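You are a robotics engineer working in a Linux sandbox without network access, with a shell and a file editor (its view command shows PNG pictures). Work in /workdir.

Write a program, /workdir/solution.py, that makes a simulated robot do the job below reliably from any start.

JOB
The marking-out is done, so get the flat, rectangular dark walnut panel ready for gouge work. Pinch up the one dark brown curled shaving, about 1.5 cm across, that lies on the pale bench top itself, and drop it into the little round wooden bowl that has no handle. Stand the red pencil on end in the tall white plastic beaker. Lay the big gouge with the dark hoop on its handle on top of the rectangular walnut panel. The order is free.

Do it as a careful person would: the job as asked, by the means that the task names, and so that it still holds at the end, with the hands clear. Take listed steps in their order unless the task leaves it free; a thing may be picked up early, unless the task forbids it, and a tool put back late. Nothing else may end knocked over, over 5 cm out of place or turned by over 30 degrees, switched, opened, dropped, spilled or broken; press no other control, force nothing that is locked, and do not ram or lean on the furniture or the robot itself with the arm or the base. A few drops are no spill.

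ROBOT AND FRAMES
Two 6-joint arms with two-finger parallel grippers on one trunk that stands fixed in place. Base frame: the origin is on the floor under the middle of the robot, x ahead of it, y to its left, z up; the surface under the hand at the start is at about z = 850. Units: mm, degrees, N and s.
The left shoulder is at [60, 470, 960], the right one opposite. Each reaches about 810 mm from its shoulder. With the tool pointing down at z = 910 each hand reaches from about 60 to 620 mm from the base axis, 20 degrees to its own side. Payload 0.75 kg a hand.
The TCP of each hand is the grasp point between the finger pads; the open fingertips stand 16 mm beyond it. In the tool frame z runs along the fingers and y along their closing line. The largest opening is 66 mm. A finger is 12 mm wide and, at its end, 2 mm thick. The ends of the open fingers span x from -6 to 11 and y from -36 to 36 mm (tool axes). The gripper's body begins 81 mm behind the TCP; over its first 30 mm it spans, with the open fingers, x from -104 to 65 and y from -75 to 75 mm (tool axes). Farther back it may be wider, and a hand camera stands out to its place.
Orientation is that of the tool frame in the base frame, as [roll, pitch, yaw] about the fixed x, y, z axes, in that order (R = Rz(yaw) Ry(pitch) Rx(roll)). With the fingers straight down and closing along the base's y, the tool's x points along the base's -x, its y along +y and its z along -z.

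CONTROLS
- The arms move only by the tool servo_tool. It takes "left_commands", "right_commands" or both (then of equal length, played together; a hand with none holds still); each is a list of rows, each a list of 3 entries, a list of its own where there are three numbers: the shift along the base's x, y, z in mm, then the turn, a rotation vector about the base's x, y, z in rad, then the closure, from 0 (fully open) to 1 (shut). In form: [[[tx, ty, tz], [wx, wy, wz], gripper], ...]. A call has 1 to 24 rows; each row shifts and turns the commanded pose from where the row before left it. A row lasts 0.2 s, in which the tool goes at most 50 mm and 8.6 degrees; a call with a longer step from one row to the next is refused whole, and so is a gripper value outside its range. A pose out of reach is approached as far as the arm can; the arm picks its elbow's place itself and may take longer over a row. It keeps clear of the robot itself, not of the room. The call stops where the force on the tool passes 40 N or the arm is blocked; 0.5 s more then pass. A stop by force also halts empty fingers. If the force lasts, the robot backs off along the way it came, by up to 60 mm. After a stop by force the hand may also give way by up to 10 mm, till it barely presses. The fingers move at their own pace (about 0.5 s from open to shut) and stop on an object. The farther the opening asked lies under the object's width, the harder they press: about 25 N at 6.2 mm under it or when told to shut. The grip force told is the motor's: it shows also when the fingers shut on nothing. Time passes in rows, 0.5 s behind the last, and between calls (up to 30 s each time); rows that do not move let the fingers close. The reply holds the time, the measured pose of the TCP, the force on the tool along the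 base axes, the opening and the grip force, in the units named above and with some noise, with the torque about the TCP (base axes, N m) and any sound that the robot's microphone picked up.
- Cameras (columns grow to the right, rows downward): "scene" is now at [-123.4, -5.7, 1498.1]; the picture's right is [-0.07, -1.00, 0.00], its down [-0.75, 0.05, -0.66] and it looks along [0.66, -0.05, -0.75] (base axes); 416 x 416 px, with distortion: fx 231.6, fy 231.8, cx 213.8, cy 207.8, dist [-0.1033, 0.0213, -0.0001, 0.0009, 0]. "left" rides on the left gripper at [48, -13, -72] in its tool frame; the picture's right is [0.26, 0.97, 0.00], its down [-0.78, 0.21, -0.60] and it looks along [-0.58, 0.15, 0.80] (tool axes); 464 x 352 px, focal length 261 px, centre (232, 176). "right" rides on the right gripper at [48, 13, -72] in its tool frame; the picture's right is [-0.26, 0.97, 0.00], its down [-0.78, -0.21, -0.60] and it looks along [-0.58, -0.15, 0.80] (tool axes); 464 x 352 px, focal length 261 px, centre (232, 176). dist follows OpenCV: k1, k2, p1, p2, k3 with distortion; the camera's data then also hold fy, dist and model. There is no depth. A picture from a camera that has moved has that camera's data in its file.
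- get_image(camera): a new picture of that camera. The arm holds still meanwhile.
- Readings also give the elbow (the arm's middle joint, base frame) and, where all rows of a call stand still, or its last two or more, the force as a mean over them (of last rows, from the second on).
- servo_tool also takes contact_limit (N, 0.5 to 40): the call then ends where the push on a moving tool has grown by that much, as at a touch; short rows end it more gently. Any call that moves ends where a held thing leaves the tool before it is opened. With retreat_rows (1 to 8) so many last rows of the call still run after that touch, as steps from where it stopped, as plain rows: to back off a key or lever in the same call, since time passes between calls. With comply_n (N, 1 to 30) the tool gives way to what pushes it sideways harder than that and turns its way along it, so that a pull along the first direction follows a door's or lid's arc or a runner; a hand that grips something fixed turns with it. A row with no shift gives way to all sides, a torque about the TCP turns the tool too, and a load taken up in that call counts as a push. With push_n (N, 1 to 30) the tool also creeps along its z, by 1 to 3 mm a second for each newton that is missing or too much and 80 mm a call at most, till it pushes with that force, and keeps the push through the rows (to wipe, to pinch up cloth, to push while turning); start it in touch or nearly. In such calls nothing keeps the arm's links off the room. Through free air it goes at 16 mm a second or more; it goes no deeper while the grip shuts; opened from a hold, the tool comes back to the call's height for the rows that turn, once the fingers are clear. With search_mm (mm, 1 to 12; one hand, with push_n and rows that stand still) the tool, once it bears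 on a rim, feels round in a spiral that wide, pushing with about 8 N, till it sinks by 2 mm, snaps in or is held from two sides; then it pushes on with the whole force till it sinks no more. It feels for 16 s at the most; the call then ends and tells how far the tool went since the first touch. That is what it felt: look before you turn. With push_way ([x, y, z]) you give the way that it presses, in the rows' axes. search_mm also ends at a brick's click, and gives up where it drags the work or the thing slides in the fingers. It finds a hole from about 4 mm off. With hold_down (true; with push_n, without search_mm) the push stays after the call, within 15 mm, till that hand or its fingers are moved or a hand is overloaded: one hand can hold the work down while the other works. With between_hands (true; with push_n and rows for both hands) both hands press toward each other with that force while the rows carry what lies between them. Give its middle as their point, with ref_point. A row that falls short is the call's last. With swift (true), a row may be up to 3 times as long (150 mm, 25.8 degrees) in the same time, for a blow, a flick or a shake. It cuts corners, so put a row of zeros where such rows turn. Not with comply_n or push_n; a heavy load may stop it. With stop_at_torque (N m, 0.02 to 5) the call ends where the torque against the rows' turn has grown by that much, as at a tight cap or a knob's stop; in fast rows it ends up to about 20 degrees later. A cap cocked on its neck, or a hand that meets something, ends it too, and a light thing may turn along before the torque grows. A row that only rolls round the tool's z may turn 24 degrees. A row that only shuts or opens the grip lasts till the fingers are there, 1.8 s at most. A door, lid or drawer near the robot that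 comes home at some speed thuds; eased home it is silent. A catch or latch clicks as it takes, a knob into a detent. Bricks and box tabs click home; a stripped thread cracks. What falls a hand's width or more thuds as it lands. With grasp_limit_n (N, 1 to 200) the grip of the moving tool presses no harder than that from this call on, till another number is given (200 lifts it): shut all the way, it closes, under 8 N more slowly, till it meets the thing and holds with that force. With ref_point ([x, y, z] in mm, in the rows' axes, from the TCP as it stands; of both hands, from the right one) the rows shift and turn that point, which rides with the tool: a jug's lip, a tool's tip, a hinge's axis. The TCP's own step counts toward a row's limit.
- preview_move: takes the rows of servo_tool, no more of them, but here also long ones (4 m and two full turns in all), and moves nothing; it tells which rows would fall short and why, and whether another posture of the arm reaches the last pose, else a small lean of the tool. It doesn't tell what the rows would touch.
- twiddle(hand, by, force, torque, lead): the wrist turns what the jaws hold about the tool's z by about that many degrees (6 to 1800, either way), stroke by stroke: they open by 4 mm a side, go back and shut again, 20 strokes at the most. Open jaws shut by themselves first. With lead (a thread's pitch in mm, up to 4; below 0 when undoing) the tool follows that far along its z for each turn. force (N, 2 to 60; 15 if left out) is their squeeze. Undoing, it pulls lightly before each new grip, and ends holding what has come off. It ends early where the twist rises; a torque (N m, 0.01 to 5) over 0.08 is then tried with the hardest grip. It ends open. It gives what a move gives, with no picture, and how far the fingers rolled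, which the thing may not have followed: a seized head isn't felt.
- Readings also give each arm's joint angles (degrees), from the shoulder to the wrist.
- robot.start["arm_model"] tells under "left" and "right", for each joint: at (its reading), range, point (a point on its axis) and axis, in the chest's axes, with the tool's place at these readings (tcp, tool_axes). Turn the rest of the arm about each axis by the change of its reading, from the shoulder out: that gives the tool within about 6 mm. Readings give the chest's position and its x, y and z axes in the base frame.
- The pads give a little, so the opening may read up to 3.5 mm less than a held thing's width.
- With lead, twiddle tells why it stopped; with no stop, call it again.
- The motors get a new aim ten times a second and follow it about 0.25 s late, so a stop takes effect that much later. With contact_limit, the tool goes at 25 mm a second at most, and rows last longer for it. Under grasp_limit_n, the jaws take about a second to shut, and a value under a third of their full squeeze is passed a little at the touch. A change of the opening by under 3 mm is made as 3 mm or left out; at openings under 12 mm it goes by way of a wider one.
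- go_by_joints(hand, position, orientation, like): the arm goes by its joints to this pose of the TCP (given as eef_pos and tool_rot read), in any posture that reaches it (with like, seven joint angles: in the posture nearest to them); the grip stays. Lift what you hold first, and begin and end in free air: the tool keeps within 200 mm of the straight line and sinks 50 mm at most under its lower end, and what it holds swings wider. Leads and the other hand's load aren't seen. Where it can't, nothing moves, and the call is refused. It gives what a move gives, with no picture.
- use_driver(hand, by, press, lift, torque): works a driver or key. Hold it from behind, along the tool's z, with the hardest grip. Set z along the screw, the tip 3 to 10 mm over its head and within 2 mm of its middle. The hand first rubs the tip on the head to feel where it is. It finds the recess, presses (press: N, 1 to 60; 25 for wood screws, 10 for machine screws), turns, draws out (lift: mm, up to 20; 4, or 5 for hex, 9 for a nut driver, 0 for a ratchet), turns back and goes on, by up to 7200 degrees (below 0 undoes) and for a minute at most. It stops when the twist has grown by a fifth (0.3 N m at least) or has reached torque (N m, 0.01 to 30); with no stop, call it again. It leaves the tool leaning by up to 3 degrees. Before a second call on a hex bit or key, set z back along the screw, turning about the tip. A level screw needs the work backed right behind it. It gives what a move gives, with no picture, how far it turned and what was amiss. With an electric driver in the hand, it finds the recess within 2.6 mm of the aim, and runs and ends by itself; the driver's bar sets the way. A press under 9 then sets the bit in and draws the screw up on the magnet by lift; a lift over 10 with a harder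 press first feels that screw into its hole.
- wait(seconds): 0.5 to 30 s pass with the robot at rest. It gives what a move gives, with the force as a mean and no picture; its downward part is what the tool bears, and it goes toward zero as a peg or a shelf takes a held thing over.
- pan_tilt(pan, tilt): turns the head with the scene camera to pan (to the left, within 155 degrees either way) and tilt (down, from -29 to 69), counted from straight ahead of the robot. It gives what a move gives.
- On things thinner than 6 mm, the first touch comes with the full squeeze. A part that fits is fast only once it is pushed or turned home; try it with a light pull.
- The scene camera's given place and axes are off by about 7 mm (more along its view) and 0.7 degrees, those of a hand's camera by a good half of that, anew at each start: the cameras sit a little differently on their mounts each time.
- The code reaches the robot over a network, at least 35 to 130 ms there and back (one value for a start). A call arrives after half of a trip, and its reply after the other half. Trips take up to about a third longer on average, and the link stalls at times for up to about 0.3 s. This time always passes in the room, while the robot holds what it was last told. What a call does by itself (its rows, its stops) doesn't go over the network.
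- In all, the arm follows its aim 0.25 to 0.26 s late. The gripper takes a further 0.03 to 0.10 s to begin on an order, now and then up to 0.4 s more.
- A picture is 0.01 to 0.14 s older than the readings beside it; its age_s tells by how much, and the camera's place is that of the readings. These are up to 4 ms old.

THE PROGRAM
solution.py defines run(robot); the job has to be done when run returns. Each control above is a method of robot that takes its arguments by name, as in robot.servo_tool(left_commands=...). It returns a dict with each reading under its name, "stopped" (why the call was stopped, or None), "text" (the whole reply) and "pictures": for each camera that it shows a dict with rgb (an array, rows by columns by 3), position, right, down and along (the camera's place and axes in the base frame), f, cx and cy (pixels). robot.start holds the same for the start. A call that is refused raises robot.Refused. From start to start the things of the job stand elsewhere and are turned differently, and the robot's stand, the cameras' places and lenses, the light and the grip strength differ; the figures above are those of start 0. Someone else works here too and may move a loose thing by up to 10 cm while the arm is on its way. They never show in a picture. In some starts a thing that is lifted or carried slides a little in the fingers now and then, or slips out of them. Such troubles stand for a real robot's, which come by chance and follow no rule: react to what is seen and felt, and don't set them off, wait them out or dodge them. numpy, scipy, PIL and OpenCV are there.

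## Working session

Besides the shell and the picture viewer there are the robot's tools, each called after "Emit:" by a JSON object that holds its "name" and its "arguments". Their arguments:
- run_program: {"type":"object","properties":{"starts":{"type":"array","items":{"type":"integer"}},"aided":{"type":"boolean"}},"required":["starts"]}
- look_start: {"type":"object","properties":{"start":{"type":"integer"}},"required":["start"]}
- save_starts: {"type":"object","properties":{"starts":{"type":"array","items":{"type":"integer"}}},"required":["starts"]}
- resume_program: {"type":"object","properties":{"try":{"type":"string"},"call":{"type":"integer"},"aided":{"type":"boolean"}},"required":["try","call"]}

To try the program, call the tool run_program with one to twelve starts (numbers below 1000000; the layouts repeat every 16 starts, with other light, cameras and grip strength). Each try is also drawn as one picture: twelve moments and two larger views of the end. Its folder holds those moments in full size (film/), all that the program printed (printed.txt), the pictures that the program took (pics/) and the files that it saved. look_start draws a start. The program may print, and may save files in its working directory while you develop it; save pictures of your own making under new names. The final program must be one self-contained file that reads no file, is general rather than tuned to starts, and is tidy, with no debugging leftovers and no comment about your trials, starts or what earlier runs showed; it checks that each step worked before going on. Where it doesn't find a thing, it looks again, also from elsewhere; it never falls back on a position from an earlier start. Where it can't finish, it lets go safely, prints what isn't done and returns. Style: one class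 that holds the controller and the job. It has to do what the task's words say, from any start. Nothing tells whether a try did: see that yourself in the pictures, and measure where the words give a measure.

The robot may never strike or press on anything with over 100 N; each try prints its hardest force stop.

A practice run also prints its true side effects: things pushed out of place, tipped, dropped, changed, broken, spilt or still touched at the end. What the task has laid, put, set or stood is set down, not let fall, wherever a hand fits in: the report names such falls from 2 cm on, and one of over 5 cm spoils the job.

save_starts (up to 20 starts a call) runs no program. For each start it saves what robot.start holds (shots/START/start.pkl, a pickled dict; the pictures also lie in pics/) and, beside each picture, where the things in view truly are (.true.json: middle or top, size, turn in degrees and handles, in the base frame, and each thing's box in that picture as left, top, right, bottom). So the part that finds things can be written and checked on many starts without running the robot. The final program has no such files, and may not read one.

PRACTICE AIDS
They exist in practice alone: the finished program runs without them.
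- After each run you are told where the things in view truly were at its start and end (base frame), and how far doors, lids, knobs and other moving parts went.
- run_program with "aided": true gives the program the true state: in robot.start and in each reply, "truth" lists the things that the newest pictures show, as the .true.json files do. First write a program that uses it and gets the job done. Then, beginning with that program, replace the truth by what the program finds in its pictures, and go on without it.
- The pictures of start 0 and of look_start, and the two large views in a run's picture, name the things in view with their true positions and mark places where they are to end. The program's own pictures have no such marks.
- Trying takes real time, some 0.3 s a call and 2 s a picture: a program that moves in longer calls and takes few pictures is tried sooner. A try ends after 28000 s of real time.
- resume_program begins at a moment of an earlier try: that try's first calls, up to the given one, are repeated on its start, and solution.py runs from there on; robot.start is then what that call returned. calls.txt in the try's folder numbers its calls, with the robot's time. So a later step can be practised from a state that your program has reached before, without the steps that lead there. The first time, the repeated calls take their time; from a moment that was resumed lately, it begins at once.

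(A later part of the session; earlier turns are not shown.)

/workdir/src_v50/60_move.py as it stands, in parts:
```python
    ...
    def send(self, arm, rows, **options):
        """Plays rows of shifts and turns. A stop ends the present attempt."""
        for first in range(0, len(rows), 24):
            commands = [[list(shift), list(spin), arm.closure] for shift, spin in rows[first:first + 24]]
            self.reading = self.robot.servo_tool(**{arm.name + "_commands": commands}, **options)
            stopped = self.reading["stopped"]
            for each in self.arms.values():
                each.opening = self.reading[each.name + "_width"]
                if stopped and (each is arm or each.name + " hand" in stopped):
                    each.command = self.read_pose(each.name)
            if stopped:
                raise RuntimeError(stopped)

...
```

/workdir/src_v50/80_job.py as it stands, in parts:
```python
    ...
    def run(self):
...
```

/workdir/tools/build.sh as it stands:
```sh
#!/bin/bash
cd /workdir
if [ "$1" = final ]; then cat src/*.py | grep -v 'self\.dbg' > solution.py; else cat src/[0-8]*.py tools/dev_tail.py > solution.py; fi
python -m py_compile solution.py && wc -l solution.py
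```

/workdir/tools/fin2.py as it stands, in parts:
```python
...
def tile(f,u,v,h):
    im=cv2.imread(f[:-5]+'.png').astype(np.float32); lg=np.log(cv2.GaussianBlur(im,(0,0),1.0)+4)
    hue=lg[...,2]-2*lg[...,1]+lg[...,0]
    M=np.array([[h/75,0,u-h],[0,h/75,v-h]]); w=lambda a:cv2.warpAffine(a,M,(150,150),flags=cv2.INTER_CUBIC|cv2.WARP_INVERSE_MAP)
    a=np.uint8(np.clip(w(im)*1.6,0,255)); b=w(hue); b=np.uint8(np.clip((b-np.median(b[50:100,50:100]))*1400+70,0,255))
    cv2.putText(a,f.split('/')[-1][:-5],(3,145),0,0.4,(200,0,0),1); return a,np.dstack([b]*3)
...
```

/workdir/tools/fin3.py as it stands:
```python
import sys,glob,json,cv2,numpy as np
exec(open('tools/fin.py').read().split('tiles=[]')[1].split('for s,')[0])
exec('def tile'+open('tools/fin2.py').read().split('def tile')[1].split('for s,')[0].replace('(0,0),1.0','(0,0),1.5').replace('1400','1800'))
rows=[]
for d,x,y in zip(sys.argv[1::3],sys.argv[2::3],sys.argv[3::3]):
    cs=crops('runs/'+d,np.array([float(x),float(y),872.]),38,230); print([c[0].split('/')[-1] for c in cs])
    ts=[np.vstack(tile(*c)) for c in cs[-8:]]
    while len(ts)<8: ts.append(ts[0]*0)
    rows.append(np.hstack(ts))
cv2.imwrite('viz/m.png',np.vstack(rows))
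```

Emit:
{"name": "run_program", "arguments": {"starts": [1012,1013,1014,1015,1016,1017,1018,1019,1020,1021,1022,1023]}}

```text
start 1012: the program ran to its end; ended at 300 s after 162 calls; force stops 0; side effects: none; picture: runs/051_start1012/film.png
truly, at the start (base frame, mm): small wooden bowl middle [548.0, 317.0, 864.0], turned 45.0 degrees; pencil middle [347.0, -69.0, 854.0], turned 3.0 degrees; white plastic beaker middle [495.0, -273.0, 933.0], turned 151.0 degrees; hooped carving gouge middle [553.0, 107.0, 863.0], turned 86.0 degrees; walnut panel middle [367.0, 134.0, 861.0], turned -1.0 degrees
truly, at the end (base frame, mm): curled shaving middle [549.0, 315.0, 858.0], turned 159.0 degrees; small wooden bowl middle [548.0, 317.0, 864.0], turned 45.0 degrees; white plastic beaker middle [495.0, -273.0, 933.0], turned 152.0 degrees; hooped carving gouge middle [373.0, 135.0, 885.0], turned 0.0 degrees; walnut panel middle [367.0, 134.0, 861.0], turned -1.0 degrees
truly, parts that move: sliding clamp jaw slides from -88 (shut) to 85 (open) mm: -0.5 at the start, -0.5 to -0.5 on the way, -0.5 at the end; clamp release lever turns from 0 (shut) to 18 (open) degrees: -0 at the start, -0 to -0 on the way, -0 at the end; vice handle turns from 0 (shut) to 6300 (open) degrees: 3734 at the start, 3734 to 3734 on the way, 3734 at the end; clamp trigger turns from 0 (shut) to 18 (open) degrees: -0 at the start, -0 to -0 on the way, -0 at the end; vice jaw slides from 0 (shut) to 70 (open) mm: 41.5 at the start, 41.5 to 41.5 on the way, 41.5 at the end
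All done.

start 1013: the program ran to its end; ended at 342 s after 167 calls; force stops 0; side effects: none; picture: runs/051_start1013/film.png
truly, at the start (base frame, mm): small wooden bowl middle [527.0, 409.0, 864.0], turned 173.0 degrees; pencil middle [359.0, -67.0, 854.0], turned -157.0 degrees; white plastic beaker middle [382.0, -195.0, 933.0], turned 25.0 degrees; hooped carving gouge middle [548.0, 48.0, 863.0], turned -90.0 degrees; walnut panel middle [332.0, 128.0, 861.0], turned 155.0 degrees
truly, at the end (base frame, mm): small wooden bowl middle [527.0, 409.0, 864.0], turned 173.0 degrees; white plastic beaker middle [382.0, -195.0, 933.0], turned 25.0 degrees; hooped carving gouge middle [340.0, 126.0, 885.0], turned -23.0 degrees; walnut panel middle [332.0, 128.0, 861.0], turned 155.0 degrees; drill plug middle [650.0, 470.0, 905.0], turned 0.0 degrees
truly, parts that move: vice handle turns from 0 (shut) to 6300 (open) degrees: 3734 at the start, 3734 to 3734 on the way, 3734 at the end; vice jaw slides from 0 (shut) to 70 (open) mm: 41.5 at the start, 41.5 to 41.5 on the way, 41.5 at the end; sliding clamp jaw slides from -88 (shut) to 85 (open) mm: -0.5 at the start, -0.5 to -0.5 on the way, -0.5 at the end; clamp release lever turns from 0 (shut) to 18 (open) degrees: -0 at the start, -0 to -0 on the way, -0 at the end; clamp trigger turns from 0 (shut) to 18 (open) degrees: -0 at the start, -0 to -0 on the way, -0 at the end
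All done.

start 1014: the program ran to its end; ended at 324 s after 166 calls; force stops 0; side effects: none; picture: runs/051_start1014/film.png
truly, at the start (base frame, mm): small wooden bowl middle [548.0, 301.0, 864.0], turned -74.0 degrees; pencil middle [264.0, -25.0, 854.0], turned 84.0 degrees; white plastic beaker middle [439.0, -146.0, 933.0], turned 153.0 degrees; hooped carving gouge middle [569.0, 65.0, 863.0], turned 98.0 degrees; walnut panel middle [422.0, 97.0, 861.0], turned 66.0 degrees
truly, at the end (base frame, mm): small wooden bowl middle [548.0, 301.0, 864.0], turned -74.0 degrees; white plastic beaker middle [439.0, -146.0, 933.0], turned 153.0 degrees; hooped carving gouge middle [422.0, 97.0, 886.0], turned 64.0 degrees; walnut panel middle [422.0, 97.0, 861.0], turned 66.0 degrees
truly, parts that move: sliding clamp jaw slides from -88 (shut) to 85 (open) mm: -0.5 at the start, -0.5 to -0.5 on the way, -0.5 at the end; vice handle turns from 0 (shut) to 6300 (open) degrees: 3734 at the start, 3734 to 3734 on the way, 3734 at the end; vice jaw slides from 0 (shut) to 70 (open) mm: 41.5 at the start, 41.5 to 41.5 on the way, 41.5 at the end; clamp release lever turns from 0 (shut) to 18 (open) degrees: -0 at the start, -0 to -0 on the way, -0 at the end; clamp trigger turns from 0 (shut) to 18 (open) degrees: -0 at the start, -0 to -0 on the way, -0 at the end
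All done.

start 1015: the program ran to its end; ended at 577 s after 279 calls; force stops 0; side effects: none; picture: runs/051_start1015/film.png
truly, at the start (base frame, mm): small wooden bowl middle [588.0, 324.0, 864.0], turned -31.0 degrees; pencil middle [331.0, 138.0, 854.0], turned -98.0 degrees; white plastic beaker middle [394.0, -136.0, 933.0], turned 20.0 degrees; hooped carving gouge middle [589.0, 133.0, 863.0], turned 75.0 degrees; walnut panel middle [431.0, 105.0, 861.0], turned 88.0 degrees
truly, at the end (base frame, mm): small wooden bowl middle [588.0, 324.0, 864.0], turned -31.0 degrees; white plastic beaker middle [394.0, -136.0, 933.0], turned 20.0 degrees; hooped carving gouge middle [408.0, 115.0, 886.0], turned 68.0 degrees; walnut panel middle [431.0, 105.0, 861.0], turned 88.0 degrees
truly, parts that move: vice handle turns from 0 (shut) to 6300 (open) degrees: 3734 at the start, 3734 to 3734 on the way, 3734 at the end; vice jaw slides from 0 (shut) to 70 (open) mm: 41.5 at the start, 41.5 to 41.5 on the way, 41.5 at the end; clamp release lever turns from 0 (shut) to 18 (open) degrees: -0 at the start, -0 to -0 on the way, -0 at the end; sliding clamp jaw slides from -88 (shut) to 85 (open) mm: -0.5 at the start, -0.5 to -0.5 on the way, -0.5 at the end; clamp trigger turns from 0 (shut) to 18 (open) degrees: -0 at the start, -0 to -0 on the way, -0 at the end
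A step failed: the pencil cannot be brought over the beaker
A step failed: the gouge is not in the fingers
All done.

start 1016: the program ran to its end; ended at 420 s after 210 calls; force stops 0; side effects: none; picture: runs/051_start1016/film.png
truly, at the start (base frame, mm): small wooden bowl middle [520.0, 382.0, 864.0], turned -62.0 degrees; pencil middle [321.0, -97.0, 854.0], turned 171.0 degrees; white plastic beaker middle [431.0, -215.0, 933.0], turned -71.0 degrees; hooped carving gouge middle [557.0, 76.0, 863.0], turned 109.0 degrees; walnut panel middle [401.0, 101.0, 861.0], turned -93.0 degrees
truly, at the end (base frame, mm): small wooden bowl middle [500.0, 334.0, 864.0], turned -61.0 degrees; white plastic beaker middle [431.0, -215.0, 933.0], turned -71.0 degrees; hooped carving gouge middle [410.0, 101.0, 885.0], turned 81.0 degrees; walnut panel middle [401.0, 101.0, 861.0], turned -93.0 degrees; drill plug middle [650.0, 470.0, 905.0], turned 0.0 degrees
truly, parts that move: vice handle turns from 0 (shut) to 6300 (open) degrees: 3734 at the start, 3734 to 3734 on the way, 3734 at the end; vice jaw slides from 0 (shut) to 70 (open) mm: 41.5 at the start, 41.5 to 41.5 on the way, 41.5 at the end; sliding clamp jaw slides from -88 (shut) to 85 (open) mm: -0.5 at the start, -0.5 to -0.5 on the way, -0.5 at the end; clamp release lever turns from 0 (shut) to 18 (open) degrees: -0 at the start, -0 to -0 on the way, -0 at the end; clamp trigger turns from 0 (shut) to 18 (open) degrees: -0 at the start, -0 to -0 on the way, -0 at the end
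A step failed: stopped in row 11 (left hand): the held thing left the tool; the commanded pose is now the measured one
All done.

start 1017: the program ran to its end; ended at 559 s after 299 calls; force stops 0; side effects: none; picture: runs/051_start1017/film.png
truly, at the start (base frame, mm): small wooden bowl middle [512.0, 346.0, 864.0], turned 52.0 degrees; pencil middle [278.0, -82.0, 854.0], turned -113.0 degrees; white plastic beaker middle [434.0, -345.0, 933.0], turned -113.0 degrees; hooped carving gouge middle [532.0, -95.0, 863.0], turned -89.0 degrees; walnut panel middle [420.0, 2.0, 861.0], turned 91.0 degrees; drill plug middle [650.0, 370.0, 905.0], turned 0.0 degrees; one-hand bar clamp middle [631.0, -315.0, 789.0], turned 10.0 degrees
truly, at the end (base frame, mm): small wooden bowl middle [512.0, 346.0, 864.0], turned 52.0 degrees; white plastic beaker middle [434.0, -345.0, 933.0], turned -113.0 degrees; hooped carving gouge middle [421.0, 9.0, 887.0], turned -89.0 degrees; walnut panel middle [420.0, 2.0, 861.0], turned 91.0 degrees
truly, parts that move: sliding clamp jaw slides from -88 (shut) to 85 (open) mm: -0.5 at the start, -0.5 to -0.5 on the way, -0.5 at the end; vice handle turns from 0 (shut) to 6300 (open) degrees: 3734 at the start, 3734 to 3734 on the way, 3734 at the end; vice jaw slides from 0 (shut) to 70 (open) mm: 41.5 at the start, 41.5 to 41.5 on the way, 41.5 at the end; clamp release lever turns from 0 (shut) to 18 (open) degrees: -0 at the start, -0 to -0 on the way, -0 at the end; clamp trigger turns from 0 (shut) to 18 (open) degrees: -0 at the start, -0 to -0 on the way, -0 at the end
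A step failed: the shaving is not in the fingers
A step failed: the pencil is not in the fingers
A step failed: the pencil is not in the fingers
All done.

start 1018: the program ran to its end; ended at 337 s after 178 calls; force stops 0; side effects: none; picture: runs/051_start1018/film.png
truly, at the start (base frame, mm): small wooden bowl middle [467.0, 310.0, 864.0], turned 92.0 degrees; pencil middle [428.0, -53.0, 854.0], turned 26.0 degrees; white plastic beaker middle [392.0, -292.0, 933.0], turned -88.0 degrees; hooped carving gouge middle [543.0, -66.0, 863.0], turned 89.0 degrees; walnut panel middle [337.0, 112.0, 861.0], turned -85.0 degrees; drill plug middle [650.0, 370.0, 905.0], turned 0.0 degrees; one-hand bar clamp middle [631.0, -315.0, 789.0], turned 10.0 degrees
truly, at the end (base frame, mm): small wooden bowl middle [467.0, 310.0, 864.0], turned 92.0 degrees; white plastic beaker middle [392.0, -292.0, 933.0], turned -88.0 degrees; hooped carving gouge middle [336.0, 124.0, 886.0], turned 96.0 degrees; walnut panel middle [337.0, 112.0, 861.0], turned -85.0 degrees
truly, parts that move: sliding clamp jaw slides from -88 (shut) to 85 (open) mm: -0.5 at the start, -0.5 to -0.5 on the way, -0.5 at the end; vice handle turns from 0 (shut) to 6300 (open) degrees: 3734 at the start, 3734 to 3734 on the way, 3734 at the end; vice jaw slides from 0 (shut) to 70 (open) mm: 41.5 at the start, 41.5 to 41.5 on the way, 41.5 at the end; clamp release lever turns from 0 (shut) to 18 (open) degrees: -0 at the start, -0 to -0 on the way, -0 at the end; clamp trigger turns from 0 (shut) to 18 (open) degrees: -0 at the start, -0 to -0 on the way, -0 at the end
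All done.

start 1019: the program ran to its end; ended at 391 s after 206 calls; force stops 0; side effects: none; picture: runs/051_start1019/film.png
truly, at the start (base frame, mm): small wooden bowl middle [563.0, 345.0, 864.0], turned 2.0 degrees; pencil middle [329.0, 7.0, 854.0], turned 101.0 degrees; white plastic beaker middle [347.0, -194.0, 933.0], turned 149.0 degrees; hooped carving gouge middle [605.0, 112.0, 863.0], turned 104.0 degrees; walnut panel middle [448.0, 85.0, 861.0], turned -82.0 degrees
truly, at the end (base frame, mm): curled shaving middle [560.0, 343.0, 858.0], turned 161.0 degrees; small wooden bowl middle [563.0, 345.0, 864.0], turned 2.0 degrees; white plastic beaker middle [347.0, -194.0, 933.0], turned 149.0 degrees; hooped carving gouge middle [447.0, 92.0, 885.0], turned 78.0 degrees; walnut panel middle [448.0, 85.0, 861.0], turned -82.0 degrees
truly, parts that move: vice handle turns from 0 (shut) to 6300 (open) degrees: 3734 at the start, 3734 to 3734 on the way, 3734 at the end; vice jaw slides from 0 (shut) to 70 (open) mm: 41.5 at the start, 41.5 to 41.5 on the way, 41.5 at the end; sliding clamp jaw slides from -88 (shut) to 85 (open) mm: -0.5 at the start, -0.5 to -0.5 on the way, -0.5 at the end; clamp release lever turns from 0 (shut) to 18 (open) degrees: -0 at the start, -0 to -0 on the way, -0 at the end; clamp trigger turns from 0 (shut) to 18 (open) degrees: -0 at the start, -0 to -0 on the way, -0 at the end
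All done.

start 1020: the program ran to its end; ended at 389 s after 204 calls; force stops 0; side effects: none; picture: runs/051_start1020/film.png
truly, at the start (base frame, mm): small wooden bowl middle [523.0, 384.0, 864.0], turned 154.0 degrees; pencil middle [289.0, -22.0, 854.0], turned -135.0 degrees; white plastic beaker middle [279.0, -212.0, 933.0], turned 146.0 degrees; hooped carving gouge middle [561.0, 50.0, 863.0], turned -99.0 degrees; walnut panel middle [343.0, 145.0, 861.0], turned -174.0 degrees
truly, at the end (base frame, mm): small wooden bowl middle [523.0, 384.0, 864.0], turned 154.0 degrees; pencil middle [298.0, -207.0, 938.0], turned 23.0 degrees; white plastic beaker middle [279.0, -212.0, 933.0], turned 146.0 degrees; hooped carving gouge middle [338.0, 143.0, 885.0], turned -172.0 degrees; walnut panel middle [343.0, 145.0, 861.0], turned -174.0 degrees
truly, parts that move: sliding clamp jaw slides from -88 (shut) to 85 (open) mm: -0.5 at the start, -0.5 to -0.5 on the way, -0.5 at the end; vice handle turns from 0 (shut) to 6300 (open) degrees: 3734 at the start, 3734 to 3734 on the way, 3734 at the end; vice jaw slides from 0 (shut) to 70 (open) mm: 41.5 at the start, 41.5 to 41.5 on the way, 41.5 at the end; clamp release lever turns from 0 (shut) to 18 (open) degrees: -0 at the start, -0 to -0 on the way, -0 at the end; clamp trigger turns from 0 (shut) to 18 (open) degrees: -0 at the start, -0 to -0 on the way, -0 at the end
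All done.

start 1021: the program ran to its end; ended at 392 s after 204 calls; force stops 0; side effects: none; picture: runs/051_start1021/film.png
truly, at the start (base frame, mm): small wooden bowl middle [501.0, 411.0, 864.0], turned 71.0 degrees; pencil middle [394.0, -63.0, 854.0], turned 179.0 degrees; white plastic beaker middle [395.0, -155.0, 933.0], turned 104.0 degrees; hooped carving gouge middle [543.0, 129.0, 863.0], turned -83.0 degrees; walnut panel middle [346.0, 200.0, 861.0], turned -168.0 degrees
truly, at the end (base frame, mm): small wooden bowl middle [501.0, 411.0, 864.0], turned 71.0 degrees; white plastic beaker middle [395.0, -155.0, 933.0], turned 104.0 degrees; hooped carving gouge middle [341.0, 201.0, 885.0], turned -168.0 degrees; walnut panel middle [346.0, 200.0, 861.0], turned -168.0 degrees; drill plug middle [650.0, 470.0, 905.0], turned 0.0 degrees
truly, parts that move: sliding clamp jaw slides from -88 (shut) to 85 (open) mm: -0.5 at the start, -0.5 to -0.5 on the way, -0.5 at the end; clamp release lever turns from 0 (shut) to 18 (open) degrees: -0 at the start, -0 to -0 on the way, -0 at the end; vice handle turns from 0 (shut) to 6300 (open) degrees: 3734 at the start, 3734 to 3734 on the way, 3734 at the end; vice jaw slides from 0 (shut) to 70 (open) mm: 41.5 at the start, 41.5 to 41.5 on the way, 41.5 at the end; clamp trigger turns from 0 (shut) to 18 (open) degrees: -0 at the start, -0 to -0 on the way, -0 at the end
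All done.

start 1022: the program ran to its end; ended at 331 s after 178 calls; force stops 0; side effects: none; picture: runs/051_start1022/film.png
truly, at the start (base frame, mm): curled shaving middle [339.0, 261.0, 853.0], turned -34.0 degrees; small wooden bowl middle [486.0, 190.0, 864.0], turned 27.0 degrees; pencil middle [315.0, -198.0, 854.0], turned -85.0 degrees; white plastic beaker middle [404.0, -268.0, 933.0], turned 20.0 degrees; hooped carving gouge middle [549.0, -89.0, 863.0], turned -105.0 degrees; walnut panel middle [417.0, -1.0, 861.0], turned -88.0 degrees; drill plug middle [650.0, 370.0, 905.0], turned 0.0 degrees; one-hand bar clamp middle [631.0, -315.0, 789.0], turned 10.0 degrees
truly, at the end (base frame, mm): small wooden bowl middle [538.0, 129.0, 864.0], turned 23.0 degrees; white plastic beaker middle [404.0, -268.0, 933.0], turned 20.0 degrees; hooped carving gouge middle [421.0, -2.0, 885.0], turned -87.0 degrees; walnut panel middle [417.0, -1.0, 861.0], turned -88.0 degrees
truly, parts that move: clamp release lever turns from 0 (shut) to 18 (open) degrees: -0 at the start, -0 to -0 on the way, -0 at the end; sliding clamp jaw slides from -88 (shut) to 85 (open) mm: -0.5 at the start, -0.5 to -0.5 on the way, -0.5 at the end; vice handle turns from 0 (shut) to 6300 (open) degrees: 3734 at the start, 3734 to 3734 on the way, 3734 at the end; vice jaw slides from 0 (shut) to 70 (open) mm: 41.5 at the start, 41.5 to 41.5 on the way, 41.5 at the end; clamp trigger turns from 0 (shut) to 18 (open) degrees: -0 at the start, -0 to -0 on the way, -0 at the end
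All done.

start 1023: the program ran to its end; ended at 446 s after 225 calls; force stops 0; side effects: none; picture: runs/051_start1023/film.png
truly, at the start (base frame, mm): small wooden bowl middle [470.0, 285.0, 864.0], turned -97.0 degrees; pencil middle [283.0, -223.0, 854.0], turned -137.0 degrees; white plastic beaker middle [434.0, -177.0, 933.0], turned 19.0 degrees; hooped carving gouge middle [546.0, 13.0, 863.0], turned 113.0 degrees; walnut panel middle [319.0, 39.0, 861.0], turned -70.0 degrees; drill plug middle [650.0, 370.0, 905.0], turned 0.0 degrees; one-hand bar clamp middle [631.0, -315.0, 789.0], turned 10.0 degrees
truly, at the end (base frame, mm): small wooden bowl middle [470.0, 285.0, 864.0], turned -97.0 degrees; white plastic beaker middle [434.0, -177.0, 933.0], turned 19.0 degrees; hooped carving gouge middle [316.0, 41.0, 886.0], turned 142.0 degrees; walnut panel middle [319.0, 39.0, 861.0], turned -70.0 degrees
truly, parts that move: clamp release lever turns from 0 (shut) to 18 (open) degrees: -0 at the start, -0 to -0 on the way, -0 at the end; sliding clamp jaw slides from -88 (shut) to 85 (open) mm: -0.5 at the start, -0.5 to -0.5 on the way, -0.5 at the end; vice handle turns from 0 (shut) to 6300 (open) degrees: 3734 at the start, 3734 to 3734 on the way, 3734 at the end; vice jaw slides from 0 (shut) to 70 (open) mm: 41.5 at the start, 41.5 to 41.5 on the way, 41.5 at the end; clamp trigger turns from 0 (shut) to 18 (open) degrees: -0 at the start, -0 to -0 on the way, -0 at the end
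All done.
```

```bash
cd /workdir && cat > viz/p051.json <<'E'
{"1012":[[548,317],[495,-273]],"1013":[[527,409],[382,-195]],"1014":[[548,301],[439,-146]],"1015":[[588,324],[394,-136]],"1016":[[500,334],[431,-215]],"1017":[[512,346],[434,-345]],"1018":[[467,310],[392,-292]],"1019":[[563,345],[347,-194]],"1020":[[523,384],[279,-212]],"1021":[[501,411],[395,-155]],"1022":[[538,129],[404,-268]],"1023":[[470,285],[434,-177]]}
E
python tools/fin.py 051 viz/p051.json && cp viz/m.png viz/c051a.png && python tools/fin2.py 051 viz/p051.json && cp viz/m.png viz/c051b.png
```

```text
(no output)
```

View /workdir/viz/c051a.png

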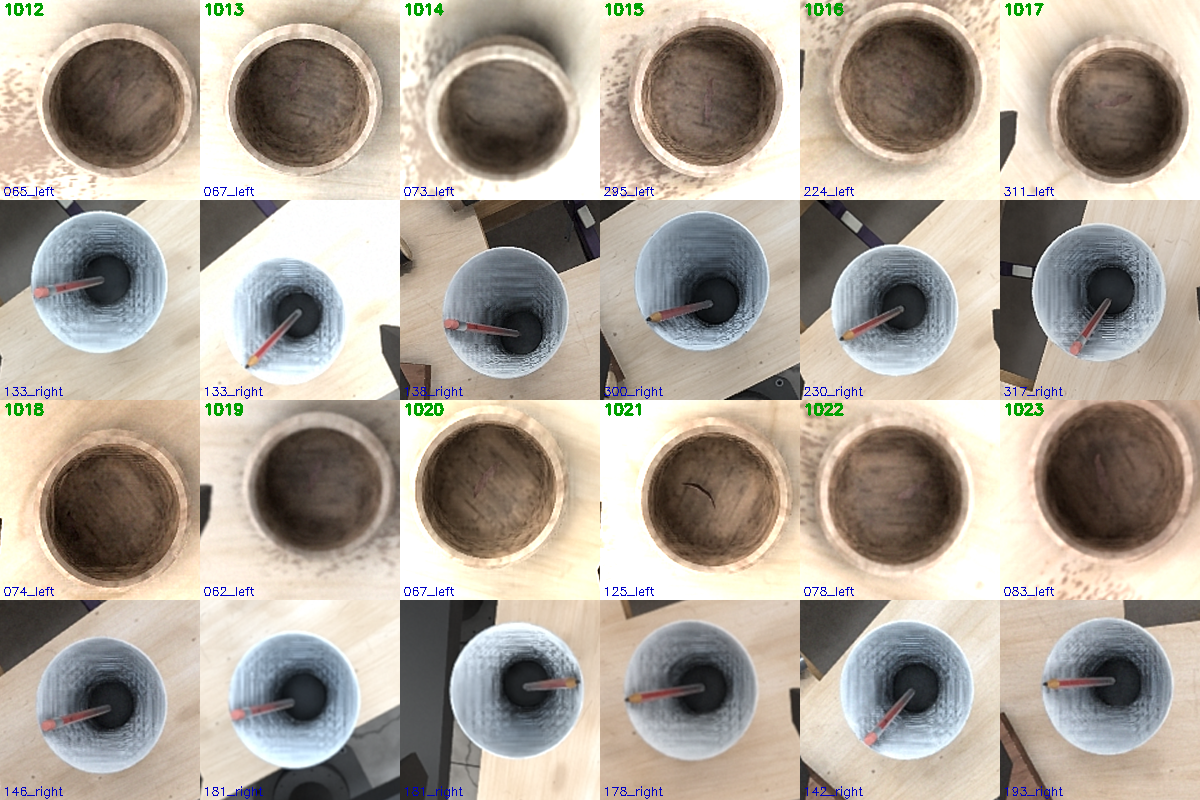

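View /workdir/viz/c051b.png

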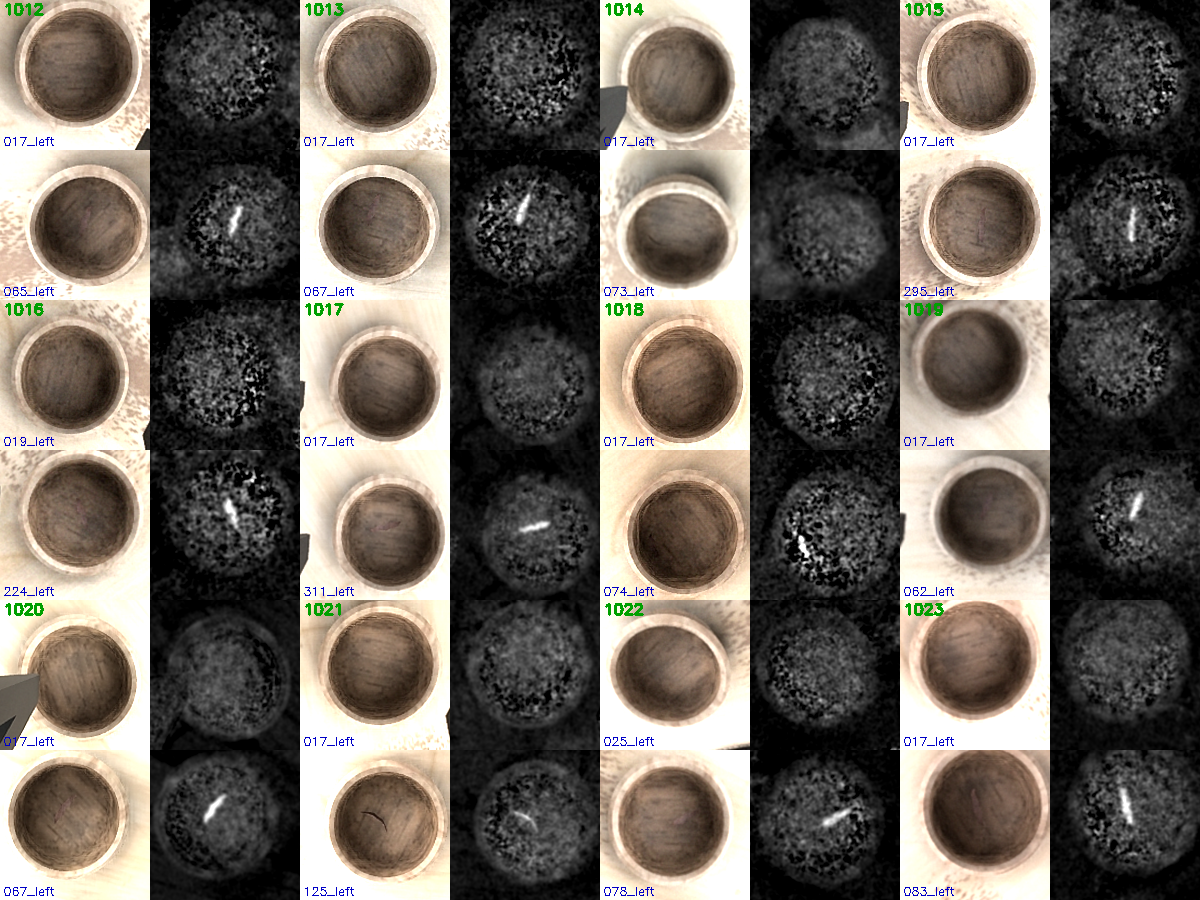

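```bash
cd /workdir && sed -i 's/(150,150),flags/(150,150),flags/' tools/fin2.py && python tools/fin3.py 051_start1014 548 301 051_start1018 467 310 && python - <<'E'
import cv2
im=cv2.imread('viz/m.png'); cv2.imwrite('viz/m.png',cv2.resize(im[:,:900],None,fx=1.6,fy=1.6,interpolation=cv2.INTER_CUBIC))
E
```

```text
['017_left.json', '057_left.json', '066_left.json', '069_left.json', '073_left.json']
['017_left.json', '021_left.json', '026_left.json', '029_left.json', '035_left.json', '065_left.json', '074_left.json']
```

View /workdir/viz/m.png

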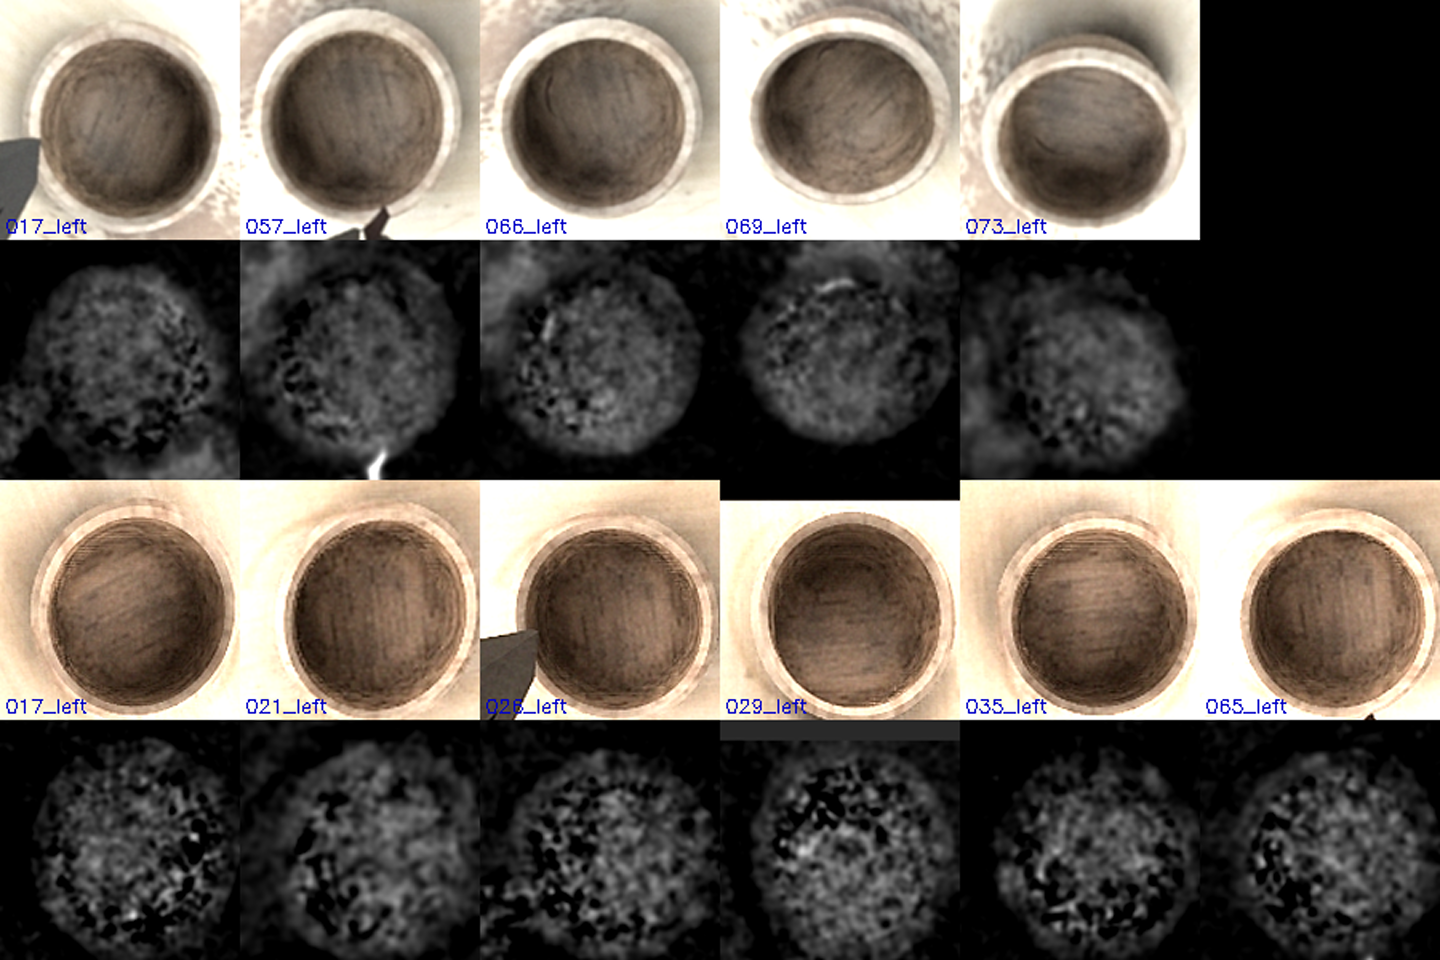

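```bash
cd /workdir && python tools/fin3.py 051_start1018 467 310 && python - <<'E'
import cv2,numpy as np
im=cv2.imread('viz/m.png'); a=im[:,750:1050]; a=np.hstack([a[:150,:150],a[150:,:150],a[:150,150:],a[150:,150:]])
cv2.imwrite('viz/m.png',cv2.resize(a,None,fx=2,fy=2,interpolation=cv2.INTER_CUBIC))
E
for s in 1015 1016 1017; do echo == $s; grep -n "go_by" runs/051_start$s/calls.txt | tr '\n' ';'; echo; ls runs/051_start$s/pics | grep png | sort -n | sed 's/.png//; s/_left/L/; s/_right/R/; s/_scene/S/' | tr '\n' ' '; echo; done
```

```text
['017_left.json', '021_left.json', '026_left.json', '029_left.json', '035_left.json', '065_left.json', '074_left.json']
== 1015
1:1 1.7 s go_by_joints;2:2 2.6 s go_by_joints;125:125 253.3 s go_by_joints;126:126 254.2 s go_by_joints;212:212 435.9 s go_by_joints;213:213 436.8 s go_by_joints;277:277 575.7 s go_by_joints;278:278 576.5 s go_by_joints;
000L 000R 000S 004S 007L 009L 012L 014L 017L 021L 023L 026L 031L 034L 035S 039S 040L 059L 071L 077R 079R 082R 084R 087R 089R 090S 092R 094S 095R 119S 154S 157R 160R 161S 168S 169R 191S 192S 211R 218L 220L 221S 225S 226L 248S 251L 253L 254S 259S 260L 274S 290L 292L 295L 300R 306L 308L 315S 
== 1016
1:1 2.1 s go_by_joints;2:2 3.0 s go_by_joints;142:142 281.4 s go_by_joints;143:143 282.2 s go_by_joints;208:208 419.6 s go_by_joints;209:209 420.4 s go_by_joints;
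000L 000R 000S 004S 007L 009L 012L 014L 017L 019L 023L 026L 028L 031L 032S 038S 039L 058L 067L 071R 074R 076R 079R 081R 084R 085S 091S 092R 112S 113S 133R 140L 142L 143S 150S 151L 173S 176L 179L 180S 187S 188L 202S 220L 222L 224L 230R 236L 238L 245S 
== 1017
1:1 0.9 s go_by_joints;2:2 1.9 s go_by_joints;48:48 84.8 s go_by_joints;49:49 85.6 s go_by_joints;157:157 283.8 s go_by_joints;158:158 284.6 s go_by_joints;186:186 333.3 s go_by_joints;187:187 334.2 s go_by_joints;297:297 557.6 s go_by_joints;298:298 558.4 s go_by_joints;
000L 000R 000S 004S 007L 009L 012L 014L 017L 021L 023L 026L 028L 031L 033L 034S 036S 037L 061S 064L 067L 071L 073L 074S 076S 077L 095L 103L 107R 109R 112R 114R 116R 119R 120S 123S 126R 129S 130R 162R 164S 165R 186S 189R 191R 192S 194S 195R 216S 219R 221R 222S 224S 225R 241S 242S 264R 266R 268R 269S 273S 274R 288S 307L 309L 311L 317R 322L 325L 332S 
```

View /workdir/viz/m.png

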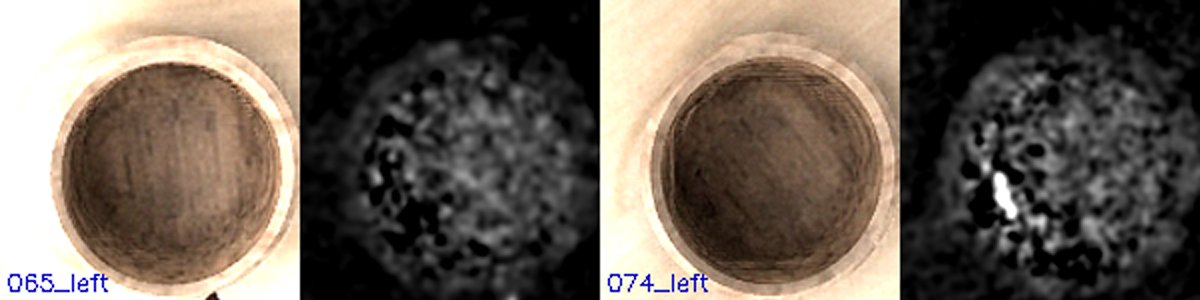

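View /workdir/runs/051_start1015/film.png

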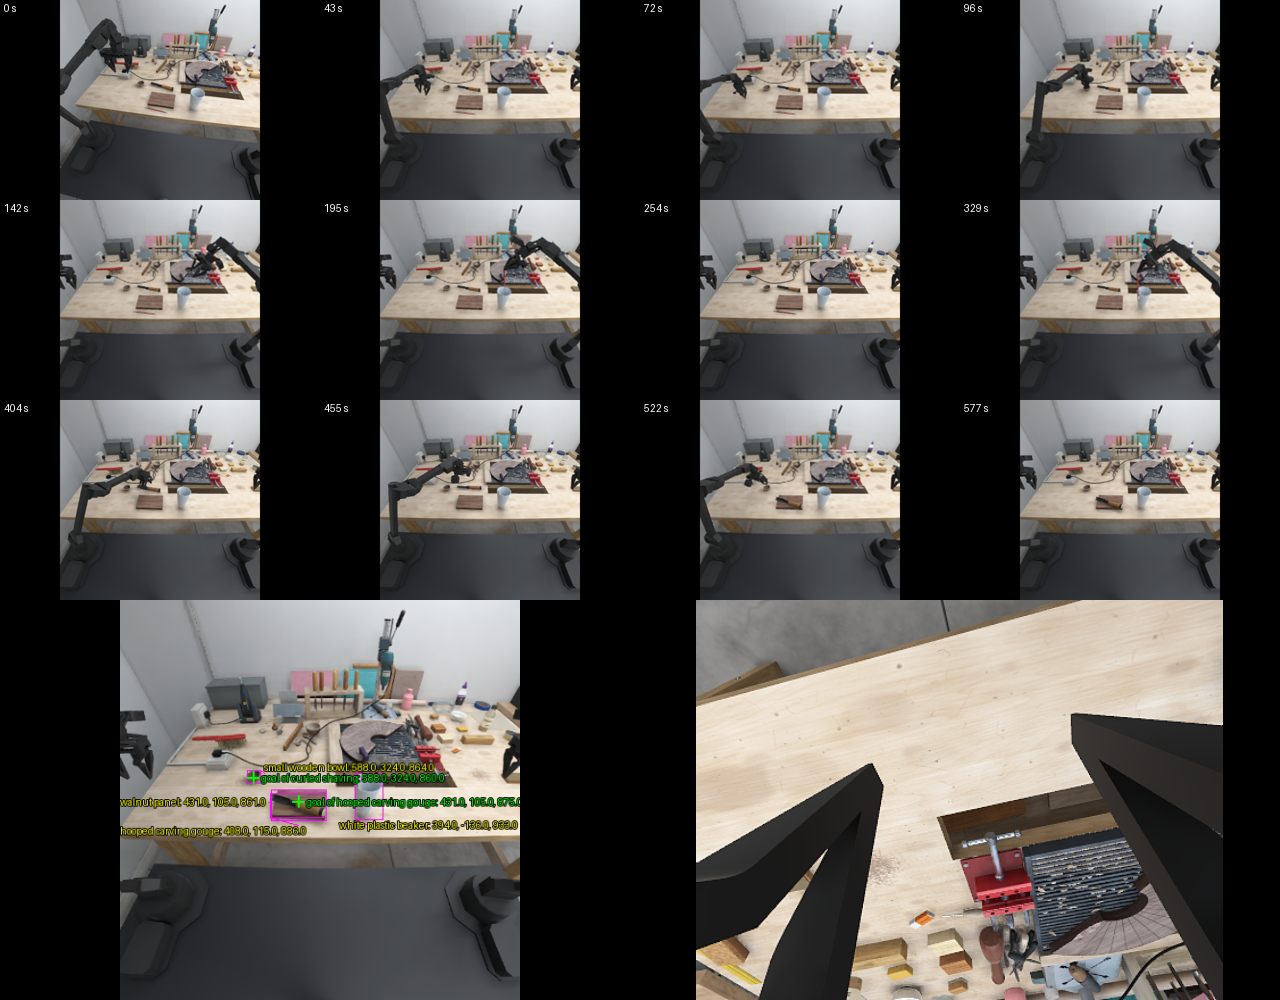

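```bash
cd /workdir && python - <<'E'
import cv2,numpy as np
def t(run,n):
    im=cv2.imread(f'runs/{run}/pics/{n}.png')
    if 'scene' in n: im=cv2.resize(im[60:260,80:344],(396,300),interpolation=cv2.INTER_CUBIC)
    else: im=cv2.resize(im,(396,300),interpolation=cv2.INTER_AREA)
    cv2.putText(im,run[-4:]+' '+n,(3,16),0,0.55,(0,160,0),2); return im
L=[('051_start1015','119_scene'),('051_start1015','191_scene'),('051_start1015','226_left'),('051_start1015','253_left'),
   ('051_start1016','151_left'),('051_start1016','179_left'),('051_start1017','037_left'),('051_start1017','077_left'),
   ('051_start1017','165_right'),('051_start1017','191_right'),('051_start1017','195_right'),('051_start1017','221_right')]
ts=[t(*a) for a in L]; cv2.imwrite('viz/m.png',np.vstack([np.hstack(ts[i:i+4]) for i in (0,4,8)]))
E
sed -n '133,160p;166,187p' runs/051_start1017/calls.txt | tr '\n' ';' | sed 's/servo_tool/s/g'; echo; sed -n '190,213p' runs/051_start1015/calls.txt | tr '\n' ';' | sed 's/servo_tool/s/g'; echo; sed -n '120,143p' runs/051_start1016/calls.txt | tr '\n' ';' | sed 's/servo_tool/s/g'; echo; sed -n '28,49p' runs/051_start1017/calls.txt | tr '\n' ';' | sed 's/servo_tool/s/g'
```

```text
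133 244.8 s s;134 247.2 s s;135 248.6 s s;136 251.0 s s;137 251.1 s get_image;138 254.9 s s;139 255.0 s get_image;140 256.6 s get_image;141 259.2 s s;142 261.2 s s;143 262.8 s s;144 263.6 s s;145 264.4 s s;146 265.2 s s;147 266.0 s s;148 266.8 s s;149 267.6 s s;150 269.0 s s;151 270.2 s s;152 271.6 s s;153 273.6 s s;154 275.2 s s;155 279.3 s s;156 282.9 s s;157 283.8 s go_by_joints;158 284.6 s go_by_joints;159 284.7 s get_image;160 290.8 s s;166 304.0 s s;167 304.1 s get_image;168 305.3 s get_image;169 307.7 s s;170 309.9 s s;171 311.5 s s;172 312.3 s s;173 313.1 s s;174 313.9 s s;175 314.7 s s;176 315.5 s s;177 316.2 s s;178 317.0 s s;179 318.4 s s;180 319.6 s s;181 321.0 s s;182 323.0 s s;183 324.6 s s;184 327.7 s s;185 332.5 s s;186 333.3 s go_by_joints;187 334.2 s go_by_joints;
190 399.2 s s;191 404.1 s s;192 404.2 s get_image;193 404.9 s get_image;194 408.2 s s;195 410.0 s s;196 412.2 s s;197 413.7 s s;198 415.5 s s;199 416.3 s s;200 417.1 s s;201 417.9 s s;202 418.7 s s;203 419.5 s s;204 420.2 s s;205 421.6 s s;206 423.0 s s;207 425.5 s s;208 427.1 s s;209 430.5 s s;210 433.9 s s;211 435.1 s s;212 435.9 s go_by_joints;213 436.8 s go_by_joints;
120 245.0 s s;121 249.2 s s;122 250.4 s s;123 250.5 s get_image;124 251.1 s get_image;125 254.5 s s;126 256.5 s s;127 258.3 s s;128 259.1 s s;129 259.8 s s;130 260.6 s s;131 261.4 s s;132 262.2 s s;133 263.0 s s;134 264.4 s s;135 267.7 s s;136 269.1 s s;137 270.6 s s;138 272.2 s s;139 275.8 s s;140 279.4 s s;141 280.5 s s;142 281.4 s go_by_joints;143 282.2 s go_by_joints;
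28 52.6 s get_image;29 56.3 s s;30 56.4 s get_image;31 58.6 s get_image;32 61.0 s s;33 63.1 s s;34 65.1 s s;35 65.9 s s;36 66.7 s s;37 67.5 s s;38 68.3 s s;39 69.1 s s;40 69.9 s s;41 70.7 s s;42 73.4 s s;43 74.8 s s;44 77.2 s s;45 78.8 s s;46 82.8 s s;47 84.0 s s;48 84.8 s go_by_joints;49 85.6 s go_by_joints;
```

View /workdir/viz/m.png

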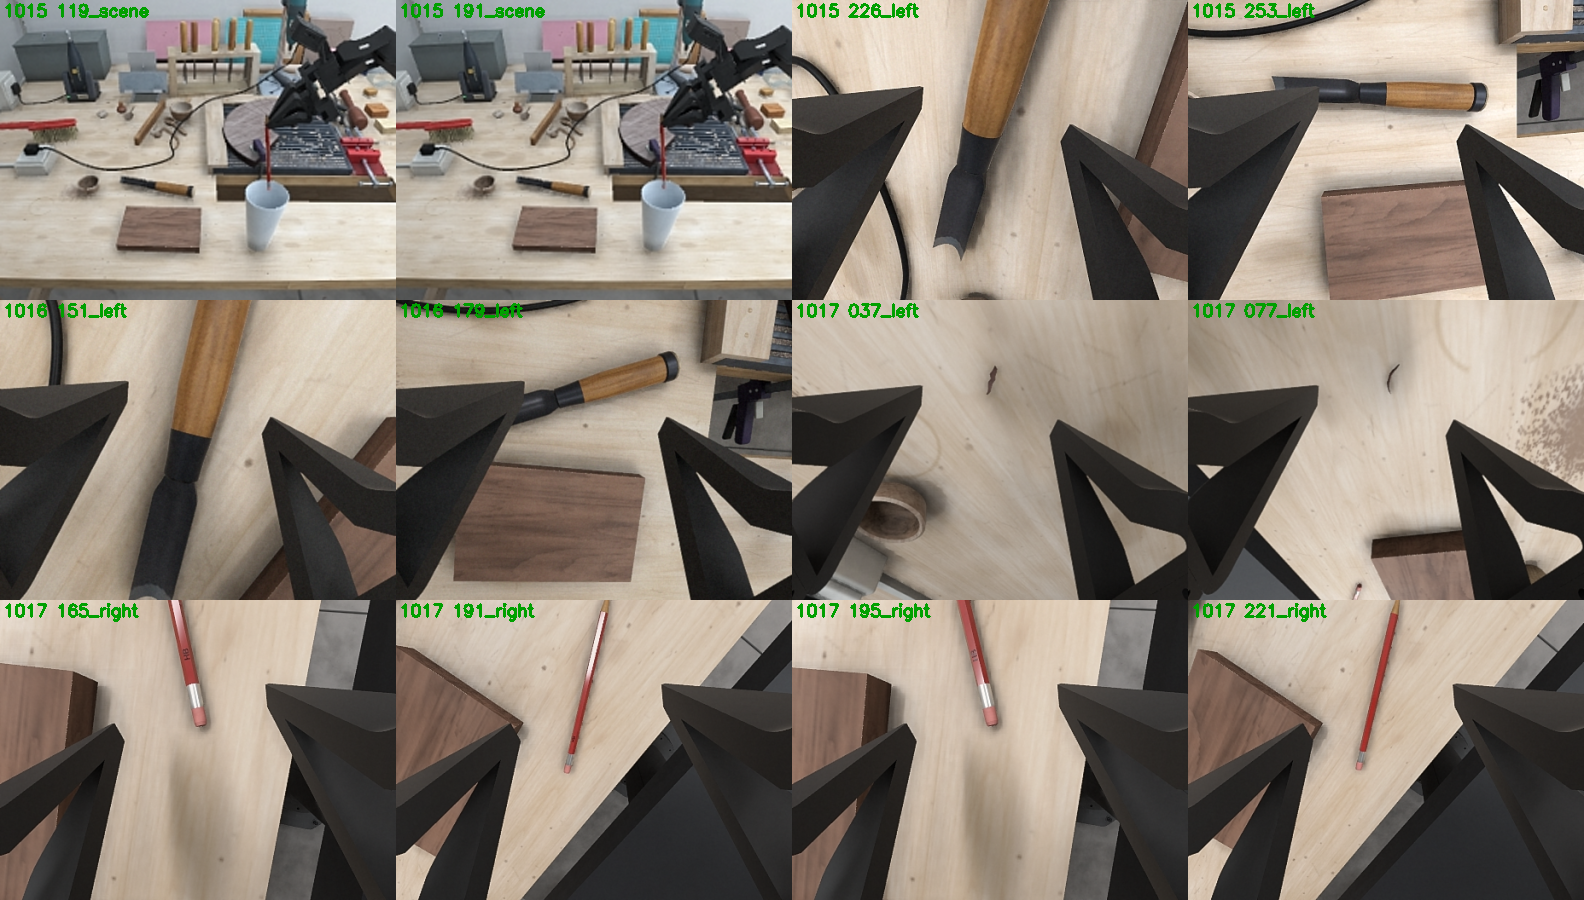

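```bash
cd /workdir && cp solution.py solution_final_v51.py.txt && cp -r src src_v51 && tools/build.sh
```

```text
1557 solution.py
```

Emit:
{"name": "run_program", "arguments": {"starts": [1017,1015]}}

```text
start 1017: the program ran to its end; ended at 351 s after 199 calls; force stops 0; side effects: none; picture: runs/052_start1017/film.png
truly, at the start (base frame, mm): small wooden bowl middle [512.0, 346.0, 864.0], turned 52.0 degrees; pencil middle [278.0, -82.0, 854.0], turned -113.0 degrees; white plastic beaker middle [434.0, -345.0, 933.0], turned -113.0 degrees; hooped carving gouge middle [532.0, -95.0, 863.0], turned -89.0 degrees; walnut panel middle [420.0, 2.0, 861.0], turned 91.0 degrees; drill plug middle [650.0, 370.0, 905.0], turned 0.0 degrees; one-hand bar clamp middle [631.0, -315.0, 789.0], turned 10.0 degrees
truly, at the end (base frame, mm): small wooden bowl middle [512.0, 346.0, 864.0], turned 52.0 degrees; white plastic beaker middle [434.0, -345.0, 933.0], turned -113.0 degrees; hooped carving gouge middle [424.0, 6.0, 887.0], turned -89.0 degrees; walnut panel middle [420.0, 2.0, 861.0], turned 91.0 degrees
truly, parts that move: sliding clamp jaw slides from -88 (shut) to 85 (open) mm: -0.5 at the start, -0.5 to -0.5 on the way, -0.5 at the end; vice handle turns from 0 (shut) to 6300 (open) degrees: 3734 at the start, 3734 to 3734 on the way, 3734 at the end; vice jaw slides from 0 (shut) to 70 (open) mm: 41.5 at the start, 41.5 to 41.5 on the way, 41.5 at the end; clamp release lever turns from 0 (shut) to 18 (open) degrees: -0 at the start, -0 to -0 on the way, -0 at the end; clamp trigger turns from 0 (shut) to 18 (open) degrees: -0 at the start, -0 to -0 on the way, -0 at the end
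All done.
calls 199 pics 43 time 351.3 cpu 38

start 1015: the program ran to its end; ended at 322 s after 171 calls; force stops 0; side effects: none; picture: runs/052_start1015/film.png
truly, at the start (base frame, mm): small wooden bowl middle [588.0, 324.0, 864.0], turned -31.0 degrees; pencil middle [331.0, 138.0, 854.0], turned -98.0 degrees; white plastic beaker middle [394.0, -136.0, 933.0], turned 20.0 degrees; hooped carving gouge middle [589.0, 133.0, 863.0], turned 75.0 degrees; walnut panel middle [431.0, 105.0, 861.0], turned 88.0 degrees
truly, at the end (base frame, mm): small wooden bowl middle [588.0, 324.0, 864.0], turned -31.0 degrees; white plastic beaker middle [394.0, -136.0, 933.0], turned 20.0 degrees; hooped carving gouge middle [410.0, 40.0, 885.0], turned 98.0 degrees; walnut panel middle [411.0, 42.0, 861.0], turned 87.0 degrees
truly, parts that move: vice handle turns from 0 (shut) to 6300 (open) degrees: 3734 at the start, 3734 to 3734 on the way, 3734 at the end; vice jaw slides from 0 (shut) to 70 (open) mm: 41.5 at the start, 41.5 to 41.5 on the way, 41.5 at the end; clamp release lever turns from 0 (shut) to 18 (open) degrees: -0 at the start, -0 to -0 on the way, -0 at the end; sliding clamp jaw slides from -88 (shut) to 85 (open) mm: -0.5 at the start, -0.5 to -0.5 on the way, -0.5 at the end; clamp trigger turns from 0 (shut) to 18 (open) degrees: -0 at the start, -0 to -0 on the way, -0 at the end
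All done.
calls 171 pics 39 time 321.8 cpu 35
```

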